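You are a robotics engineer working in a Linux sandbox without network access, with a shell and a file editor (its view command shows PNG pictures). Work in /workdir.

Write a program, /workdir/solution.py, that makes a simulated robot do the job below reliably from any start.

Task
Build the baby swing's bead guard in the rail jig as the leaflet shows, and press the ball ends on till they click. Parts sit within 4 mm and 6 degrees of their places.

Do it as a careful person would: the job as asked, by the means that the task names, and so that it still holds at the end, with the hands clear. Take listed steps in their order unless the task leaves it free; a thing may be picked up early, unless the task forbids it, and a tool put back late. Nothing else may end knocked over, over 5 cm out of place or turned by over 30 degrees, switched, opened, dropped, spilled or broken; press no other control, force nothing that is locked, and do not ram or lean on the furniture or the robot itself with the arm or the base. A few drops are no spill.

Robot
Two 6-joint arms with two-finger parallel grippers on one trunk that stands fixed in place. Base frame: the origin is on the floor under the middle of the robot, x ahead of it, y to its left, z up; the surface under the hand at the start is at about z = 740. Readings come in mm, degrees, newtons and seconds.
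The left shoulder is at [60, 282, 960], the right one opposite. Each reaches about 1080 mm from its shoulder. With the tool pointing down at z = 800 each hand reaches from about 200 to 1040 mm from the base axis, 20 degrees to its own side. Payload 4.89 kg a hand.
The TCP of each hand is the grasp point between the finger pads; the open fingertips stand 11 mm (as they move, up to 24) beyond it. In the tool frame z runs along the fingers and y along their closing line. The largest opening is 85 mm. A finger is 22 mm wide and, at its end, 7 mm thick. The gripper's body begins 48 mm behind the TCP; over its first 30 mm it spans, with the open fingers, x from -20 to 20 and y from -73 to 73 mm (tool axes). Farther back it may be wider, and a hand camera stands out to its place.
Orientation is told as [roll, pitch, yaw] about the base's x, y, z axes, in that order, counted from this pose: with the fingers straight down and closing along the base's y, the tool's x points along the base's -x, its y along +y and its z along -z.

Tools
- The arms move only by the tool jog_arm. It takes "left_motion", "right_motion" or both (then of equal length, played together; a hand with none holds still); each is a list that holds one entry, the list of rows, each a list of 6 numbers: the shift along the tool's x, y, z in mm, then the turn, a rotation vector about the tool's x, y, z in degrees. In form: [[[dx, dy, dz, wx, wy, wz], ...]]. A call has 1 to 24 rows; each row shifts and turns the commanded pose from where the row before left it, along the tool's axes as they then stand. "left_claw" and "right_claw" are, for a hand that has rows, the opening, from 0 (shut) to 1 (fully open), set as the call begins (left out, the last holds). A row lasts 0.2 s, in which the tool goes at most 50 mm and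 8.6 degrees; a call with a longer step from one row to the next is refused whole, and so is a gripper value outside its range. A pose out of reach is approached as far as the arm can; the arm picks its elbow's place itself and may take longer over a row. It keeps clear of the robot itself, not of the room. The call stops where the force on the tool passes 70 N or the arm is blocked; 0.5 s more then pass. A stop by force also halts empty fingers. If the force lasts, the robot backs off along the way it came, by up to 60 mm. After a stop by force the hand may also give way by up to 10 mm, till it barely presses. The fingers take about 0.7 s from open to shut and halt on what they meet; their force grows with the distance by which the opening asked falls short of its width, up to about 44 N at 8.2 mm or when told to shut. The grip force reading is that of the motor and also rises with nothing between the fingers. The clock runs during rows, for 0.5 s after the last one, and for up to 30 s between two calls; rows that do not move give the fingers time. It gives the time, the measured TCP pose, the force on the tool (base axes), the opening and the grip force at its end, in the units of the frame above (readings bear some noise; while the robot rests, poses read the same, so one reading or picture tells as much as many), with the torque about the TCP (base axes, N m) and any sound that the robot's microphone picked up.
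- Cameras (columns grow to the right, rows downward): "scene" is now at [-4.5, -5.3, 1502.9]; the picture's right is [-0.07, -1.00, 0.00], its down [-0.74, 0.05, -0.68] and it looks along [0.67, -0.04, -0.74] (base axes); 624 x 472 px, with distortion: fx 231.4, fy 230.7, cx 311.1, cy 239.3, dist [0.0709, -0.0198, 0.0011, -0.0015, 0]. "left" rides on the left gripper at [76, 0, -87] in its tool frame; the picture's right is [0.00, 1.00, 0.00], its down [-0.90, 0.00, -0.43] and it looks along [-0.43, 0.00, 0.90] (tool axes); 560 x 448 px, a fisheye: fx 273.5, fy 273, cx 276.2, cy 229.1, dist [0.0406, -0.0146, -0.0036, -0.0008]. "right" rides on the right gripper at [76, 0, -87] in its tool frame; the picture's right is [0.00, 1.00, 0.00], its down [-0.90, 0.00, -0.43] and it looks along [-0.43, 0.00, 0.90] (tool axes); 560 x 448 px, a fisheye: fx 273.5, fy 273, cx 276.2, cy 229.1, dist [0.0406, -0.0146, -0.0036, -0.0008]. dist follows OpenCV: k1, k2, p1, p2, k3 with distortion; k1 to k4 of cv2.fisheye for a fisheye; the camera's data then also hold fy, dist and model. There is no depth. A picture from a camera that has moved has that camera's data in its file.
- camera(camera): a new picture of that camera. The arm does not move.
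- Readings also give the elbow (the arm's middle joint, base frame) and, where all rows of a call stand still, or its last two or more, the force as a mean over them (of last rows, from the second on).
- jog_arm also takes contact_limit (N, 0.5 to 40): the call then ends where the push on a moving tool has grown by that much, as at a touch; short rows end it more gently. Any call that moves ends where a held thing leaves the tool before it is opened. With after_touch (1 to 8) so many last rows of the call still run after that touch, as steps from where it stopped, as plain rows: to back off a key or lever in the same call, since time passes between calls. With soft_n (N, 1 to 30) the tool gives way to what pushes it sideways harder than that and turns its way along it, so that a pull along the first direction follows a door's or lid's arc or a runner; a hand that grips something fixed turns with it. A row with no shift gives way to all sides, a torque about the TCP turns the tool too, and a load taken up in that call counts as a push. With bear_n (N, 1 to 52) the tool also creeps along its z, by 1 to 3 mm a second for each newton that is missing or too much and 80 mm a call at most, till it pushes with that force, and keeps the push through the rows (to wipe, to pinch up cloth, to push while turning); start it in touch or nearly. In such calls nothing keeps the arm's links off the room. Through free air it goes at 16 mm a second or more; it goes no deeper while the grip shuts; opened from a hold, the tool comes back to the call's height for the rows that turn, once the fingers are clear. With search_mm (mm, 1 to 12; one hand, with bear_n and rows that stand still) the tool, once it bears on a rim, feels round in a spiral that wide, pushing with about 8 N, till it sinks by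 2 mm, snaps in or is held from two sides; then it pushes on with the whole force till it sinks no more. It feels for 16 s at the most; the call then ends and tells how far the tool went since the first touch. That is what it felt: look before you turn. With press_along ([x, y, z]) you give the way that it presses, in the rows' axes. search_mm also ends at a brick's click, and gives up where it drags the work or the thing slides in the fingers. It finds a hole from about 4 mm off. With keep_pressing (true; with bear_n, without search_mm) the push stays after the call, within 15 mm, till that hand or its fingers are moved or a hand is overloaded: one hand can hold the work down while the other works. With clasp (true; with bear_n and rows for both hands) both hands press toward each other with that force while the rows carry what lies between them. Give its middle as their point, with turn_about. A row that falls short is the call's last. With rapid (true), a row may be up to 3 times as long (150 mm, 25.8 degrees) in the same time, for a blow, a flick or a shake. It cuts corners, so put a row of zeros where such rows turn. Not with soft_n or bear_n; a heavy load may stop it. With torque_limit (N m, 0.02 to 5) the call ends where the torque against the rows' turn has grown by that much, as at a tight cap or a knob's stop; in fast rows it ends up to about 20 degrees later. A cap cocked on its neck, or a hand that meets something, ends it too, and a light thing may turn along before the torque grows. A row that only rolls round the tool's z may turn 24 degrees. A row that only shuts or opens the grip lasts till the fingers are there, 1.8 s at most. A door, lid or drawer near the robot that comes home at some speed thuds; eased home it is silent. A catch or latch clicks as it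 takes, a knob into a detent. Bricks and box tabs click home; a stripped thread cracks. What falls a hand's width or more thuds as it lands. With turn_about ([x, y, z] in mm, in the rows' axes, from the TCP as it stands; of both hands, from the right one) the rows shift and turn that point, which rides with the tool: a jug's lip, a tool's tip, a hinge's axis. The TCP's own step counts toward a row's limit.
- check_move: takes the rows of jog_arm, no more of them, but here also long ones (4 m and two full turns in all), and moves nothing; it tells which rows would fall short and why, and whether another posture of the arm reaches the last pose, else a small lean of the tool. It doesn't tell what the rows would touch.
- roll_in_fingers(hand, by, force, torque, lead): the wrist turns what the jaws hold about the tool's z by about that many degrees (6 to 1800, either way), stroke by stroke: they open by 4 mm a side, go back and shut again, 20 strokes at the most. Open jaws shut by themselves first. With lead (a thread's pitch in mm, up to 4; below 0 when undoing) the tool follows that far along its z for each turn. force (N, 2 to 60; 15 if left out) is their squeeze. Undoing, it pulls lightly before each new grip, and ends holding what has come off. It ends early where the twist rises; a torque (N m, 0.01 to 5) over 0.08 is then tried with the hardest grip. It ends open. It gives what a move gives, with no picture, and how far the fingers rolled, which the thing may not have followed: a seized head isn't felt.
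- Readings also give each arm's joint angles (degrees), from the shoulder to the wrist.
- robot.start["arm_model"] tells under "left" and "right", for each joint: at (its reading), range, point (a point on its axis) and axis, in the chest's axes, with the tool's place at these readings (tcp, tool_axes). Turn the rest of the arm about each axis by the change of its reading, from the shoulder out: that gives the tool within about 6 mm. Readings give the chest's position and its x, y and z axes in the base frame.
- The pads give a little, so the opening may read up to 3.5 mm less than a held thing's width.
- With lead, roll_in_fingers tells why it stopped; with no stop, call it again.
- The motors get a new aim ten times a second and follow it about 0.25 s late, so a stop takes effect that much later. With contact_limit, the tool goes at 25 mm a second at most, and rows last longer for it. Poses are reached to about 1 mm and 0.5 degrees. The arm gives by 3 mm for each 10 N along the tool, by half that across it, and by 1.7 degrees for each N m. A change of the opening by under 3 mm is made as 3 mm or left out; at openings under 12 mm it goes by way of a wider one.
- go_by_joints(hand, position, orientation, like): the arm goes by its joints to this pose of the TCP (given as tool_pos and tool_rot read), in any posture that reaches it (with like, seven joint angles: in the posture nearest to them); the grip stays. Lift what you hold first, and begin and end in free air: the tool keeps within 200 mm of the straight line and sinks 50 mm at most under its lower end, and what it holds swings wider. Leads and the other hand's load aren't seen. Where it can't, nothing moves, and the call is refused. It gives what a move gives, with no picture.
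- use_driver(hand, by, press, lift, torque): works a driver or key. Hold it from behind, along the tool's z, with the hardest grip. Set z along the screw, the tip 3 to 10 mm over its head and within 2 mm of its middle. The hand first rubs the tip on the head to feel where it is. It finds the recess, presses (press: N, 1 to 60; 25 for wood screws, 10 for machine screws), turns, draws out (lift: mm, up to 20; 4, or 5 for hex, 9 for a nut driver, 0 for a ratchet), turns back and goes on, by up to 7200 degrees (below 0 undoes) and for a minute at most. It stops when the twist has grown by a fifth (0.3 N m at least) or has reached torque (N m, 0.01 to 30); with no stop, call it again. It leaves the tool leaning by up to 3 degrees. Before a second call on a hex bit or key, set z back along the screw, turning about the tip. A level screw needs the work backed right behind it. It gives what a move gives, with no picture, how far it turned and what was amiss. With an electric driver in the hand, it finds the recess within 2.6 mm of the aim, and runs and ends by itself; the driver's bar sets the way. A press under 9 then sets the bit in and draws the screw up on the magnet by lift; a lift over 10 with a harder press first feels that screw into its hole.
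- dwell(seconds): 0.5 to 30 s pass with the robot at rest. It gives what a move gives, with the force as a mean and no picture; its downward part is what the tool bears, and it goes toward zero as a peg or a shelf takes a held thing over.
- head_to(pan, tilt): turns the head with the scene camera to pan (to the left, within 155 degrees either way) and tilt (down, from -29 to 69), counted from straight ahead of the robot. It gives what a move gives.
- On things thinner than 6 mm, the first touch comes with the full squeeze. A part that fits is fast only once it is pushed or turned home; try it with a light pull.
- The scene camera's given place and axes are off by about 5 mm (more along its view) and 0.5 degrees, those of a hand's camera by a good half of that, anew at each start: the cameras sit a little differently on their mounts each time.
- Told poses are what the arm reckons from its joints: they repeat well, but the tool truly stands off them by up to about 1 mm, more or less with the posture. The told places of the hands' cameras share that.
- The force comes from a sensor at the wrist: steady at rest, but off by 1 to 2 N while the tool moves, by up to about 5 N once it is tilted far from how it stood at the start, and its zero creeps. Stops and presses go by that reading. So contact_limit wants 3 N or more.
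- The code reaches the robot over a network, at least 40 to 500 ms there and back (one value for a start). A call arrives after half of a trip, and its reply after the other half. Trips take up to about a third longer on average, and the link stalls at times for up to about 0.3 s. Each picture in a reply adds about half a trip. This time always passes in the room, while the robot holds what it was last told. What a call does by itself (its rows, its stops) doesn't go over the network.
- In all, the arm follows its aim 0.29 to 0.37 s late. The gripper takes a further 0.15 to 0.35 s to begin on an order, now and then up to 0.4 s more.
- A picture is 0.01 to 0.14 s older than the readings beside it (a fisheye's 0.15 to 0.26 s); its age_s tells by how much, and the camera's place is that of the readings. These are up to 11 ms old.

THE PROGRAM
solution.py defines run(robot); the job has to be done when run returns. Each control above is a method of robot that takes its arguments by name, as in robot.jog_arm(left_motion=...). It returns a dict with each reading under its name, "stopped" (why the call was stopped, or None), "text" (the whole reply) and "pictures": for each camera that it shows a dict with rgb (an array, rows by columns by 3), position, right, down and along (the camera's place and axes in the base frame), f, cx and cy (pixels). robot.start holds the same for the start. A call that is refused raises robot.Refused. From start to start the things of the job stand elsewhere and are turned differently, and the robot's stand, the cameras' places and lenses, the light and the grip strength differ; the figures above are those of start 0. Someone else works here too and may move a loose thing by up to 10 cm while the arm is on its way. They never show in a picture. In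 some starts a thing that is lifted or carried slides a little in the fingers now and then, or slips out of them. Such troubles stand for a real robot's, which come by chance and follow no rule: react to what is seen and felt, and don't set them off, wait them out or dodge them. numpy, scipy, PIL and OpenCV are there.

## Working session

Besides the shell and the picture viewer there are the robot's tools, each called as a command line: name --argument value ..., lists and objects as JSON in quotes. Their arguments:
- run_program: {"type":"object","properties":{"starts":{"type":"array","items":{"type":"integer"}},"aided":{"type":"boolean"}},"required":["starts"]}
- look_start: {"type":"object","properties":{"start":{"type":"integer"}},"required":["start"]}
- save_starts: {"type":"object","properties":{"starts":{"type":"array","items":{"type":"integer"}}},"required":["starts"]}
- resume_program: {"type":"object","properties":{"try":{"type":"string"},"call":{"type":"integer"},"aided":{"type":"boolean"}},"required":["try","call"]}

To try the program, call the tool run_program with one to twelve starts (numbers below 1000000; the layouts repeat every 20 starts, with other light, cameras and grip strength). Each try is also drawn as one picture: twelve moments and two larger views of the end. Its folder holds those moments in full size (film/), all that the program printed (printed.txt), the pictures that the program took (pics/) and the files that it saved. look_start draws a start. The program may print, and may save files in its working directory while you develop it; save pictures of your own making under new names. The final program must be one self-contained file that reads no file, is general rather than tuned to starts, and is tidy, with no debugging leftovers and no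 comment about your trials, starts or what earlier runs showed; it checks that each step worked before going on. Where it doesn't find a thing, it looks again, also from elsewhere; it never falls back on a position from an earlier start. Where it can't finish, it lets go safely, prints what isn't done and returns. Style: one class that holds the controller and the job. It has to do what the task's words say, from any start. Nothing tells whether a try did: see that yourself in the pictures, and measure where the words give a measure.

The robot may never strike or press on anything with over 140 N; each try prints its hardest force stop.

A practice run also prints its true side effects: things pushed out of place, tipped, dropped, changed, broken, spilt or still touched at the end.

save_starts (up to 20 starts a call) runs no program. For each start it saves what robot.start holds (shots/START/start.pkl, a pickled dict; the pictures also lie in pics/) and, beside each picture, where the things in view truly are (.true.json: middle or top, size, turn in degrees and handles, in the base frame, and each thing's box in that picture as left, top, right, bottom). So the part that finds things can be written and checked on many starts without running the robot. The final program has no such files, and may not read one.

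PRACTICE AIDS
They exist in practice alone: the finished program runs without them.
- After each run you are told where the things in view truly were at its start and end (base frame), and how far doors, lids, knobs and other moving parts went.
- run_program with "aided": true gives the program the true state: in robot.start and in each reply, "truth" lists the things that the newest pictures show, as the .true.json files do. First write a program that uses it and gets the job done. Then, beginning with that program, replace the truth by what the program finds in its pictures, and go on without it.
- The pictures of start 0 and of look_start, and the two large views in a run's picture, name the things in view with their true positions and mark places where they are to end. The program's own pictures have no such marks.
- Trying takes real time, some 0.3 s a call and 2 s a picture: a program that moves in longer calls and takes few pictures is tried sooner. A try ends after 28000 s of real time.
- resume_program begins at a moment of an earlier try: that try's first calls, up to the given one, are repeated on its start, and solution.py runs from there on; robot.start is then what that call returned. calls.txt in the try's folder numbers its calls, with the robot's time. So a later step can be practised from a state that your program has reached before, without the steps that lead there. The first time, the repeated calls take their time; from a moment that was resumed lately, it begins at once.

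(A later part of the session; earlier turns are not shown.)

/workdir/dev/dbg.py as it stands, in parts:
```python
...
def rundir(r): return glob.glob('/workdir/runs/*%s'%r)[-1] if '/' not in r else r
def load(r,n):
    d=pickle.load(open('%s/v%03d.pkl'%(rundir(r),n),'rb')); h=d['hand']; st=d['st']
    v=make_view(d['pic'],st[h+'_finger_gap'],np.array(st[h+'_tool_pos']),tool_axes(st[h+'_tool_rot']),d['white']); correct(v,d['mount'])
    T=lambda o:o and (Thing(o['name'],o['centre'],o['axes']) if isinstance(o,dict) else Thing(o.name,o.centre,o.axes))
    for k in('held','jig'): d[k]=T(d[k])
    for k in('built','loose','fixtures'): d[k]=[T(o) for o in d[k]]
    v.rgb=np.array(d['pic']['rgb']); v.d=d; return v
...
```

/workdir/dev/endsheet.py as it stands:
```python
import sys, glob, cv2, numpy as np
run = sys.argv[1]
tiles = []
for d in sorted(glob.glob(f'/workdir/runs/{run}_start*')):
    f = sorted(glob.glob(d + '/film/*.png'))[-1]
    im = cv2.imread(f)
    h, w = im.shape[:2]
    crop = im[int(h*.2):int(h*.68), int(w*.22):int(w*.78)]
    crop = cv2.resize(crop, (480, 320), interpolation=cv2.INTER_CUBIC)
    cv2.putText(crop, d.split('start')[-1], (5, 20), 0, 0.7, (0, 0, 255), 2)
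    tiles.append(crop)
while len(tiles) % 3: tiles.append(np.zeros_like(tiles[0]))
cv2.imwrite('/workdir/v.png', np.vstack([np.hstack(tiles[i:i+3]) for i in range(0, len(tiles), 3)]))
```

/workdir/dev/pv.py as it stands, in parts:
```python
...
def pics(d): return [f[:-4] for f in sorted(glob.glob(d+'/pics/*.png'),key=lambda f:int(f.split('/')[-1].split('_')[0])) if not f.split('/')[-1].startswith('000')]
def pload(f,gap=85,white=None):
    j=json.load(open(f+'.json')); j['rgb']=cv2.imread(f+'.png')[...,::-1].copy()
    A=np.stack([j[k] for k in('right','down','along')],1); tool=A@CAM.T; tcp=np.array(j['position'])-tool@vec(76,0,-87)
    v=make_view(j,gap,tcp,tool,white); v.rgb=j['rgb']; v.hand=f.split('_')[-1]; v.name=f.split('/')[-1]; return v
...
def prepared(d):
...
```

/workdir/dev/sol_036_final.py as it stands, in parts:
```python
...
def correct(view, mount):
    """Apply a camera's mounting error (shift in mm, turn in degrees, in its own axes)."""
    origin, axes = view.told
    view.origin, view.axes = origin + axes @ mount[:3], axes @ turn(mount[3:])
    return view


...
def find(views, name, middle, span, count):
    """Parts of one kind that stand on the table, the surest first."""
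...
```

View /workdir/v.png

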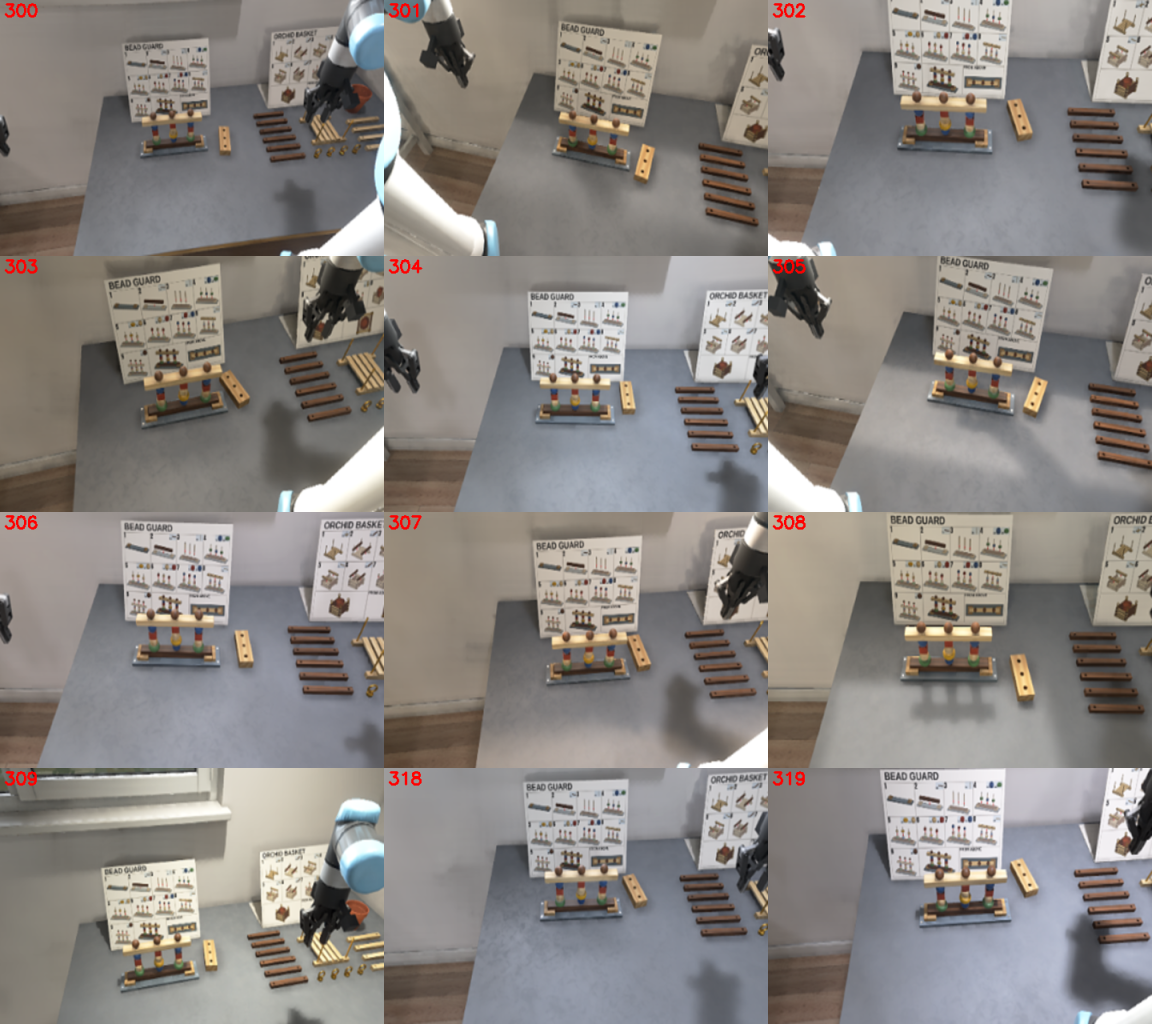

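run_program --starts '[310,311,312,313,314,315,316,317]'

```text
start 310: the program ran to its end; ended at 728 s after 441 calls; force stops 0; side effects: none; picture: runs/037_start310/film.png
truly, at the start (base frame, mm): dark bottom rail middle [603.0, -12.0, 753.0], turned 88.0 degrees; green disc bead middle [738.0, -264.0, 748.0], turned -31.0 degrees; blue barrel bead middle [611.0, -188.0, 753.0], turned -130.0 degrees; green disc bead middle [937.0, 337.0, 748.0], turned -46.0 degrees; plain barrel bead middle [782.0, 219.0, 753.0], turned -83.0 degrees; yellow disc bead middle [779.0, 331.0, 748.0], turned 133.0 degrees; plain barrel bead middle [579.0, 193.0, 753.0], turned -114.0 degrees; red cube bead middle [447.0, 239.0, 753.0], turned -95.0 degrees; plain barrel bead middle [487.0, 375.0, 753.0], turned -101.0 degrees; red cube bead middle [588.0, 276.0, 753.0], turned 157.0 degrees; blue barrel bead middle [491.0, 72.0, 753.0], turned -3.0 degrees; red cube bead middle [497.0, 280.0, 753.0], turned 33.0 degrees; blue barrel bead middle [544.0, 6.0, 753.0], turned 150.0 degrees; pale top rail middle [815.0, 51.0, 750.0], turned -101.0 degrees; guard spindle middle [736.0, -179.0, 821.0], turned -85.0 degrees; guard spindle middle [780.0, -175.0, 821.0], turned -85.0 degrees
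truly, at the end (base frame, mm): dark bottom rail middle [700.0, 30.0, 765.0], turned -90.0 degrees; green disc bead middle [700.0, 111.0, 786.0], turned -69.0 degrees; blue barrel bead middle [700.0, 30.0, 791.0], turned -120.0 degrees; green disc bead middle [700.0, -50.0, 786.0], turned -46.0 degrees; plain barrel bead middle [700.0, 30.0, 833.0], turned -106.0 degrees; yellow disc bead middle [700.0, 30.0, 812.0], turned 102.0 degrees; plain barrel bead middle [701.0, 110.0, 807.0], turned -114.0 degrees; red cube bead middle [701.0, 110.0, 833.0], turned -90.0 degrees; plain barrel bead middle [700.0, -50.0, 807.0], turned -130.0 degrees; red cube bead middle [701.0, -49.0, 833.0], turned -180.0 degrees; blue barrel bead middle [700.0, -49.0, 859.0], turned -3.0 degrees; red cube bead middle [701.0, 31.0, 859.0], turned 0.0 degrees; blue barrel bead middle [700.0, 110.0, 859.0], turned 149.0 degrees; pale top rail middle [700.0, 31.0, 882.0], turned 90.0 degrees; guard spindle middle [700.0, 110.0, 830.0], turned -86.0 degrees; guard spindle middle [700.0, -49.0, 830.0], turned -81.0 degrees
The bead guard is built.

start 311: the program ran to its end; ended at 753 s after 473 calls; force stops 0; side effects: none; picture: runs/037_start311/film.png
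truly, at the start (base frame, mm): dark bottom rail middle [427.0, -164.0, 753.0], turned -13.0 degrees; green disc bead middle [559.0, -279.0, 748.0], turned -62.0 degrees; blue barrel bead middle [528.0, -427.0, 753.0], turned -12.0 degrees; green disc bead middle [765.0, 197.0, 748.0], turned 102.0 degrees; plain barrel bead middle [494.0, 108.0, 753.0], turned -163.0 degrees; yellow disc bead middle [395.0, 105.0, 748.0], turned -83.0 degrees; plain barrel bead middle [571.0, 173.0, 753.0], turned 98.0 degrees; red cube bead middle [704.0, 180.0, 753.0], turned -44.0 degrees; plain barrel bead middle [576.0, 114.0, 753.0], turned -106.0 degrees; red cube bead middle [412.0, -67.0, 753.0], turned -102.0 degrees; blue barrel bead middle [480.0, -270.0, 753.0], turned -38.0 degrees; red cube bead middle [511.0, -19.0, 753.0], turned -111.0 degrees; blue barrel bead middle [705.0, -154.0, 753.0], turned -121.0 degrees; pale top rail middle [764.0, -69.0, 750.0], turned -93.0 degrees; guard spindle middle [661.0, -280.0, 821.0], turned -85.0 degrees; guard spindle middle [706.0, -276.0, 821.0], turned -85.0 degrees
truly, at the end (base frame, mm): dark bottom rail middle [649.0, -70.0, 765.0], turned -90.0 degrees; green disc bead middle [649.0, -150.0, 786.0], turned -87.0 degrees; blue barrel bead middle [650.0, -149.0, 859.0], turned 4.0 degrees; green disc bead middle [649.0, 10.0, 786.0], turned 67.0 degrees; plain barrel bead middle [649.0, 10.0, 807.0], turned -173.0 degrees; yellow disc bead middle [650.0, -70.0, 812.0], turned -103.0 degrees; plain barrel bead middle [650.0, -70.0, 833.0], turned 105.0 degrees; red cube bead middle [650.0, -70.0, 859.0], turned 0.0 degrees; plain barrel bead middle [650.0, -150.0, 807.0], turned -78.0 degrees; red cube bead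 middle [650.0, 10.0, 833.0], turned -90.0 degrees; blue barrel bead middle [650.0, -70.0, 791.0], turned -25.0 degrees; red cube bead middle [650.0, -150.0, 833.0], turned -90.0 degrees; blue barrel bead middle [649.0, 11.0, 859.0], turned -124.0 degrees; pale top rail middle [650.0, -69.0, 882.0], turned 90.0 degrees; guard spindle middle [649.0, -150.0, 830.0], turned -82.0 degrees; ball end middle [649.0, 10.0, 905.0], turned 9.0 degrees
The bead guard is built.

start 312: the program ran to its end; ended at 771 s after 490 calls; force stops 0; side effects: none; picture: runs/037_start312/film.png
truly, at the start (base frame, mm): dark bottom rail middle [485.0, 102.0, 753.0], turned 97.0 degrees; green disc bead middle [707.0, -212.0, 748.0], turned 85.0 degrees; blue barrel bead middle [759.0, -325.0, 753.0], turned 73.0 degrees; green disc bead middle [387.0, 120.0, 748.0], turned 67.0 degrees; plain barrel bead middle [463.0, 362.0, 753.0], turned 35.0 degrees; yellow disc bead middle [670.0, 361.0, 748.0], turned 108.0 degrees; plain barrel bead middle [422.0, 298.0, 753.0], turned -52.0 degrees; red cube bead middle [654.0, 250.0, 753.0], turned 112.0 degrees; plain barrel bead middle [774.0, 311.0, 753.0], turned 147.0 degrees; red cube bead middle [596.0, 278.0, 753.0], turned 168.0 degrees; blue barrel bead middle [416.0, -171.0, 753.0], turned 39.0 degrees; red cube bead middle [711.0, 204.0, 753.0], turned 125.0 degrees; blue barrel bead middle [486.0, -63.0, 753.0], turned 13.0 degrees; pale top rail middle [693.0, 25.0, 750.0], turned -98.0 degrees; guard spindle middle [551.0, -191.0, 821.0], turned -92.0 degrees; guard spindle middle [595.0, -192.0, 821.0], turned -92.0 degrees
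truly, at the end (base frame, mm): dark bottom rail middle [601.0, 30.0, 765.0], turned -90.0 degrees; green disc bead middle [601.0, -50.0, 786.0], turned 47.0 degrees; blue barrel bead middle [601.0, 110.0, 859.0], turned 74.0 degrees; green disc bead middle [601.0, 110.0, 786.0], turned 35.0 degrees; plain barrel bead middle [601.0, 110.0, 807.0], turned 32.0 degrees; yellow disc bead middle [601.0, 30.0, 812.0], turned 74.0 degrees; plain barrel bead middle [601.0, -50.0, 807.0], turned -66.0 degrees; red cube bead middle [601.0, -50.0, 833.0], turned 89.0 degrees; plain barrel bead middle [601.0, 30.0, 833.0], turned 134.0 degrees; red cube bead middle [601.0, 110.0, 833.0], turned 179.0 degrees; blue barrel bead middle [600.0, -50.0, 859.0], turned 38.0 degrees; red cube bead middle [601.0, 30.0, 859.0], turned 89.0 degrees; blue barrel bead middle [601.0, 30.0, 791.0], turned 5.0 degrees; pale top rail middle [601.0, 30.0, 882.0], turned -90.0 degrees; guard spindle middle [600.0, -50.0, 830.0], turned -94.0 degrees; guard spindle middle [601.0, 30.0, 830.0], turned -98.0 degrees
Setback: the ball is not where it was.
The bead guard is built.

start 313: the program ran to its end; ended at 739 s after 465 calls; force stops 0; side effects: none; picture: runs/037_start313/film.png
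truly, at the start (base frame, mm): dark bottom rail middle [415.0, -115.0, 753.0], turned -173.0 degrees; green disc bead middle [567.0, -187.0, 748.0], turned -79.0 degrees; blue barrel bead middle [723.0, -336.0, 753.0], turned 128.0 degrees; green disc bead middle [738.0, 264.0, 748.0], turned 131.0 degrees; plain barrel bead middle [615.0, 349.0, 753.0], turned -100.0 degrees; yellow disc bead middle [836.0, 341.0, 748.0], turned 97.0 degrees; plain barrel bead middle [524.0, 113.0, 753.0], turned -45.0 degrees; red cube bead middle [535.0, 374.0, 753.0], turned 112.0 degrees; plain barrel bead middle [481.0, 216.0, 753.0], turned 55.0 degrees; red cube bead middle [735.0, 370.0, 753.0], turned 44.0 degrees; blue barrel bead middle [480.0, 49.0, 753.0], turned -139.0 degrees; red cube bead middle [578.0, 233.0, 753.0], turned -60.0 degrees; blue barrel bead middle [559.0, -371.0, 753.0], turned -69.0 degrees; pale top rail middle [757.0, 30.0, 750.0], turned -89.0 degrees; guard spindle middle [693.0, -204.0, 821.0], turned -89.0 degrees; guard spindle middle [738.0, -204.0, 821.0], turned -89.0 degrees
truly, at the end (base frame, mm): dark bottom rail middle [650.0, 30.0, 765.0], turned 90.0 degrees; green disc bead middle [650.0, 110.0, 786.0], turned -108.0 degrees; blue barrel bead middle [650.0, 110.0, 859.0], turned 128.0 degrees; green disc bead middle [650.0, -50.0, 786.0], turned 97.0 degrees; plain barrel bead middle [651.0, -50.0, 807.0], turned -102.0 degrees; yellow disc bead middle [651.0, 30.0, 812.0], turned 88.0 degrees; plain barrel bead middle [651.0, 30.0, 833.0], turned -47.0 degrees; red cube bead middle [650.0, 110.0, 833.0], turned 89.0 degrees; plain barrel bead middle [650.0, 110.0, 807.0], turned 61.0 degrees; red cube bead middle [651.0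, 30.0, 859.0], turned -2.0 degrees; blue barrel bead middle [650.0, 30.0, 791.0], turned -146.0 degrees; red cube bead middle [651.0, -50.0, 833.0], turned -91.0 degrees; blue barrel bead middle [651.0, -50.0, 859.0], turned -70.0 degrees; pale top rail middle [650.0, 30.0, 882.0], turned 90.0 degrees; guard spindle middle [650.0, -50.0, 830.0], turned -89.0 degrees; ball end middle [651.0, -50.0, 905.0], turned -100.0 degrees
The bead guard is built.

start 314: the program ran to its end; ended at 791 s after 492 calls; force stops 0; side effects: none; picture: runs/037_start314/film.png
truly, at the start (base frame, mm): dark bottom rail middle [573.0, -87.0, 753.0], turned -88.0 degrees; green disc bead middle [399.0, -189.0, 748.0], turned 143.0 degrees; blue barrel bead middle [849.0, -344.0, 753.0], turned 92.0 degrees; green disc bead middle [600.0, 161.0, 748.0], turned -57.0 degrees; plain barrel bead middle [714.0, 229.0, 753.0], turned -97.0 degrees; yellow disc bead middle [444.0, 225.0, 748.0], turned 35.0 degrees; plain barrel bead middle [488.0, -80.0, 753.0], turned -63.0 degrees; red cube bead middle [808.0, 106.0, 753.0], turned -91.0 degrees; plain barrel bead middle [835.0, 216.0, 753.0], turned 84.0 degrees; red cube bead middle [432.0, -72.0, 753.0], turned -84.0 degrees; blue barrel bead middle [494.0, -183.0, 753.0], turned 176.0 degrees; red cube bead middle [774.0, 194.0, 753.0], turned 80.0 degrees; blue barrel bead middle [788.0, -428.0, 753.0], turned 39.0 degrees; pale top rail middle [790.0, -63.0, 750.0], turned -91.0 degrees; guard spindle middle [647.0, -283.0, 821.0], turned -104.0 degrees; guard spindle middle [691.0, -294.0, 821.0], turned -104.0 degrees
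truly, at the end (base frame, mm): dark bottom rail middle [700.0, -70.0, 765.0], turned -90.0 degrees; green disc bead middle [699.0, 11.0, 786.0], turned 154.0 degrees; blue barrel bead middle [700.0, 9.0, 859.0], turned 91.0 degrees; green disc bead middle [700.0, -150.0, 786.0], turned -85.0 degrees; plain barrel bead middle [701.0, -150.0, 807.0], turned -120.0 degrees; yellow disc bead middle [700.0, -70.0, 812.0], turned 1.0 degrees; plain barrel bead middle [699.0, 10.0, 807.0], turned -60.0 degrees; red cube bead middle [700.0, -70.0, 859.0], turned 1.0 degrees; plain barrel bead middle [700.0, -70.0, 833.0], turned 46.0 degrees; red cube bead middle [699.0, 10.0, 833.0], turned -89.0 degrees; blue barrel bead middle [700.0, -70.0, 791.0], turned 170.0 degrees; red cube bead middle [700.0, -150.0, 833.0], turned 91.0 degrees; blue barrel bead middle [701.0, -150.0, 859.0], turned 38.0 degrees; pale top rail middle [700.0, -71.0, 882.0], turned 90.0 degrees; guard spindle middle [700.0, -70.0, 830.0], turned -107.0 degrees; guard spindle middle [700.0, -150.0, 830.0], turned -104.0 degrees
Setback: the dark rail is not where it was.
The bead guard is built.

start 315: the program ran to its end; ended at 676 s after 434 calls; force stops 0; side effects: none; picture: runs/037_start315/film.png
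truly, at the start (base frame, mm): dark bottom rail middle [486.0, -19.0, 753.0], turned -91.0 degrees; green disc bead middle [459.0, -246.0, 748.0], turned 56.0 degrees; blue barrel bead middle [596.0, -300.0, 753.0], turned 61.0 degrees; green disc bead middle [591.0, 227.0, 748.0], turned 70.0 degrees; plain barrel bead middle [485.0, 178.0, 753.0], turned -126.0 degrees; yellow disc bead middle [357.0, -107.0, 748.0], turned -173.0 degrees; plain barrel bead middle [332.0, 146.0, 753.0], turned 91.0 degrees; red cube bead middle [382.0, 90.0, 753.0], turned 75.0 degrees; plain barrel bead middle [767.0, 272.0, 753.0], turned -32.0 degrees; red cube bead middle [398.0, 231.0, 753.0], turned -65.0 degrees; blue barrel bead middle [860.0, -357.0, 753.0], turned -114.0 degrees; red cube bead middle [671.0, 231.0, 753.0], turned -103.0 degrees; blue barrel bead middle [416.0, -330.0, 753.0], turned -15.0 degrees; pale top rail middle [691.0, 58.0, 750.0], turned -94.0 degrees; guard spindle middle [697.0, -260.0, 821.0], turned -79.0 degrees; guard spindle middle [741.0, -252.0, 821.0], turned -79.0 degrees
truly, at the end (base frame, mm): dark bottom rail middle [600.0, -20.0, 765.0], turned -90.0 degrees; green disc bead middle [600.0, 60.0, 786.0], turned 23.0 degrees; blue barrel bead middle [600.0, -100.0, 859.0], turned 60.0 degrees; green disc bead middle [599.0, -100.0, 786.0], turned 44.0 degrees; plain barrel bead middle [600.0, 60.0, 807.0], turned -134.0 degrees; yellow disc bead middle [600.0, -20.0, 812.0], turned 165.0 degrees; plain barrel bead middle [600.0, -100.0, 807.0], turned 92.0 degrees; red cube bead middle [600.0, 60.0, 833.0], turned 90.0 degrees; plain barrel bead middle [600.0, -20.0, 833.0], turned 30.0 degrees; red cube bead middle [600.0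, -20.0, 859.0], turned -91.0 degrees; blue barrel bead middle [601.0, 60.0, 859.0], turned -115.0 degrees; red cube bead middle [600.0, -100.0, 833.0], turned -90.0 degrees; blue barrel bead middle [600.0, -20.0, 791.0], turned -7.0 degrees; pale top rail middle [600.0, -20.0, 882.0], turned -90.0 degrees; guard spindle middle [600.0, -100.0, 830.0], turned -79.0 degrees; guard spindle middle [600.0, -20.0, 830.0], turned -79.0 degrees
The bead guard is built.

start 316: the program ran to its end; ended at 739 s after 468 calls; force stops 0; side effects: none; picture: runs/037_start316/film.png
truly, at the start (base frame, mm): dark bottom rail middle [407.0, 106.0, 753.0], turned 176.0 degrees; green disc bead middle [457.0, 8.0, 748.0], turned 179.0 degrees; blue barrel bead middle [379.0, -21.0, 753.0], turned 99.0 degrees; green disc bead middle [654.0, 221.0, 748.0], turned -82.0 degrees; plain barrel bead middle [490.0, 216.0, 753.0], turned 15.0 degrees; yellow disc bead middle [781.0, 346.0, 748.0], turned 164.0 degrees; plain barrel bead middle [413.0, 204.0, 753.0], turned -148.0 degrees; red cube bead middle [532.0, 329.0, 753.0], turned -99.0 degrees; plain barrel bead middle [600.0, 314.0, 753.0], turned -19.0 degrees; red cube bead middle [524.0, -104.0, 753.0], turned -61.0 degrees; blue barrel bead middle [445.0, -175.0, 753.0], turned 154.0 degrees; red cube bead middle [405.0, 349.0, 753.0], turned -25.0 degrees; blue barrel bead middle [632.0, -350.0, 753.0], turned 136.0 degrees; pale top rail middle [721.0, -43.0, 750.0], turned -92.0 degrees; guard spindle middle [563.0, -184.0, 821.0], turned -82.0 degrees; guard spindle middle [608.0, -178.0, 821.0], turned -82.0 degrees
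truly, at the end (base frame, mm): dark bottom rail middle [600.0, 30.0, 765.0], turned 90.0 degrees; green disc bead middle [601.0, 110.0, 786.0], turned 147.0 degrees; blue barrel bead middle [601.0, 30.0, 791.0], turned 106.0 degrees; green disc bead middle [600.0, -50.0, 786.0], turned -136.0 degrees; plain barrel bead middle [601.0, 110.0, 807.0], turned 4.0 degrees; yellow disc bead middle [601.0, 30.0, 812.0], turned 157.0 degrees; plain barrel bead middle [600.0, 30.0, 833.0], turned -145.0 degrees; red cube bead middle [601.0, 110.0, 833.0], turned -90.0 degrees; plain barrel bead middle [600.0, -50.0, 807.0], turned -15.0 degrees; red cube bead middle [601.0, 30.0, 859.0], turned -90.0 degrees; blue barrel bead middle [600.0, -51.0, 859.0], turned 153.0 degrees; red cube bead middle [600.0, -50.0, 833.0], turned -1.0 degrees; blue barrel bead middle [601.0, 110.0, 859.0], turned 137.0 degrees; pale top rail middle [601.0, 30.0, 882.0], turned -90.0 degrees; ball end middle [601.0, 110.0, 905.0], turned -35.0 degrees; ball end middle [600.0, 30.0, 905.0], turned -34.0 degrees
Setback: the ball did not come between the fingers.
The bead guard is built.

start 317: the program ran to its end; ended at 704 s after 448 calls; force stops 0; side effects: none; picture: runs/037_start317/film.png
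truly, at the start (base frame, mm): dark bottom rail middle [406.0, 28.0, 753.0], turned -103.0 degrees; green disc bead middle [755.0, -397.0, 748.0], turned 64.0 degrees; blue barrel bead middle [724.0, -227.0, 753.0], turned 65.0 degrees; green disc bead middle [442.0, 322.0, 748.0], turned -175.0 degrees; plain barrel bead middle [709.0, 298.0, 753.0], turned -9.0 degrees; yellow disc bead middle [638.0, 226.0, 748.0], turned 37.0 degrees; plain barrel bead middle [884.0, 285.0, 753.0], turned -57.0 degrees; red cube bead middle [615.0, 316.0, 753.0], turned 14.0 degrees; plain barrel bead middle [565.0, 260.0, 753.0], turned 54.0 degrees; red cube bead middle [592.0, 157.0, 753.0], turned 125.0 degrees; blue barrel bead middle [655.0, -400.0, 753.0], turned -16.0 degrees; red cube bead middle [500.0, 109.0, 753.0], turned -62.0 degrees; blue barrel bead middle [320.0, -326.0, 753.0], turned -95.0 degrees; pale top rail middle [689.0, -54.0, 750.0], turned -78.0 degrees; guard spindle middle [530.0, -281.0, 821.0], turned -90.0 degrees; guard spindle middle [575.0, -281.0, 821.0], turned -90.0 degrees
truly, at the end (base frame, mm): dark bottom rail middle [600.0, -19.0, 765.0], turned -90.0 degrees; green disc bead middle [600.0, -99.0, 786.0], turned 28.0 degrees; blue barrel bead middle [601.0, -99.0, 859.0], turned 96.0 degrees; green disc bead middle [600.0, 61.0, 786.0], turned -159.0 degrees; plain barrel bead middle [601.0, -99.0, 807.0], turned -54.0 degrees; yellow disc bead middle [600.0, -19.0, 812.0], turned -3.0 degrees; plain barrel bead middle [599.0, -19.0, 833.0], turned -57.0 degrees; red cube bead middle [600.0, 61.0, 833.0], turned 0.0 degrees; plain barrel bead middle [600.0, 61.0, 807.0], turned 62.0 degrees; red cube bead middle [600.0,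 -19.0, 859.0], turned -179.0 degrees; blue barrel bead middle [599.0, 61.0, 859.0], turned -11.0 degrees; red cube bead middle [600.0, -99.0, 833.0], turned -91.0 degrees; blue barrel bead middle [600.0, -19.0, 791.0], turned -138.0 degrees; pale top rail middle [600.0, -19.0, 882.0], turned -90.0 degrees; guard spindle middle [600.0, -99.0, 830.0], turned -85.0 degrees; ball end middle [600.0, -19.0, 905.0], turned 170.0 degrees
The bead guard is built.
```

```bash
cd /workdir; cmp solution.py dev/sol_036_final.py && echo same; python dev/endsheet.py 037; cd dev; cat > t25.py <<'EOF'
from pv import *
# how far the part lay from its first place, judged from the surveys before and after the setback
for r,name in (('312','ball'),('314','dark rail'),('316','ball')):
    d=rundir('037_start'+r); b,views=prepared(d); white={v.hand:v.white for v in views}
    before=[i.centre[:2].round().tolist() for i in b.loose if i.name==name]
    late=[f for f in pics(d)[22:] if json.load(open(f+'.json'))['position'][2]>1130][:8]
    vs=[correct(pload(f,44,white[f.split('_')[-1]]),b.mount[f.split('_')[-1]]) for f in late]
    print(r,name,before,'->',[(i.centre[:2].round().tolist(),round(float(i.quality),2)) for i in find(vs,name,b.jig.centre,540,len(before))[:len(before)]])
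EOF
python t25.py; python -c "
import cv2; im=cv2.imread('../v.png'); cv2.imwrite('../v.png',cv2.resize(im,None,fx=.8,fy=.8,interpolation=cv2.INTER_AREA))"
```

```text
same
312 ball [[388.0, -291.0], [807.0, -254.0], [659.0, -290.0]] -> [([807.0, -253.0], 0.86), ([700.0, -335.0], 0.86), ([522.0, -416.0], 0.19)]
314 dark rail [[572.0, -86.0]] -> [([624.0, -42.0], 0.74)]
316 ball [[763.0, -235.0], [771.0, -325.0], [359.0, -302.0]] -> [([770.0, -325.0], 0.88), ([690.0, -299.0], 0.85), ([359.0, -302.0], 0.85)]
```

View /workdir/v.png

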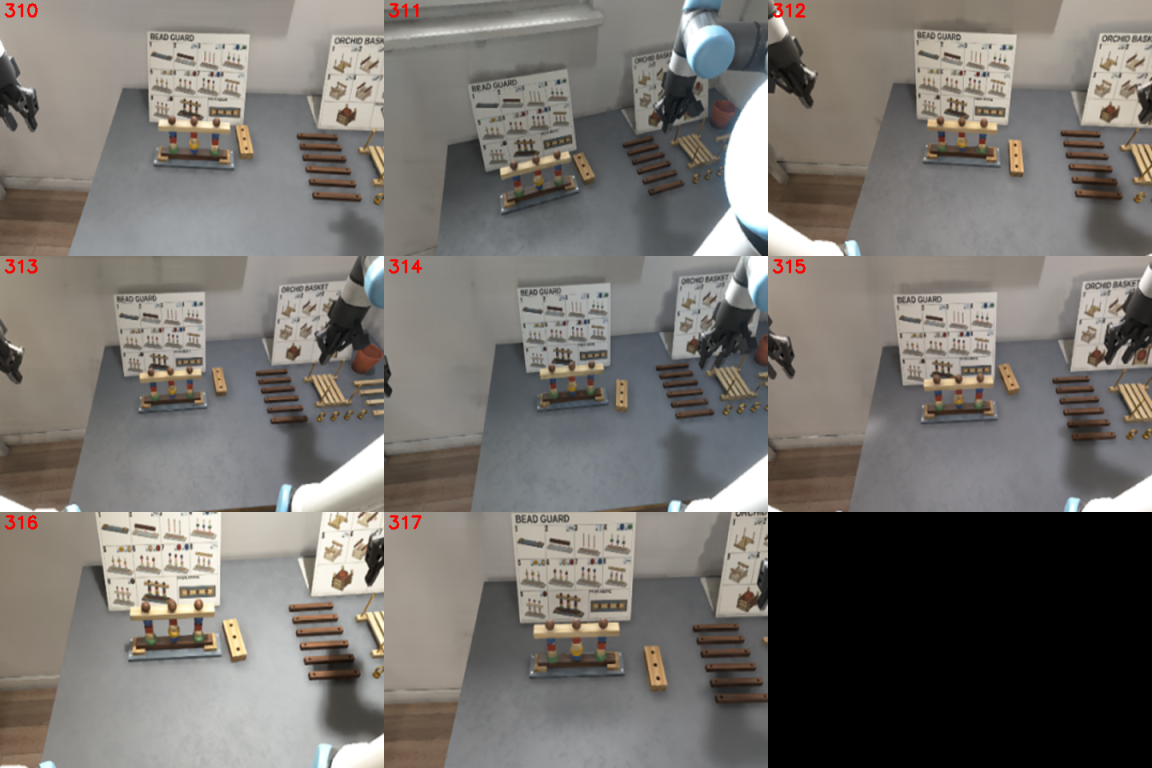

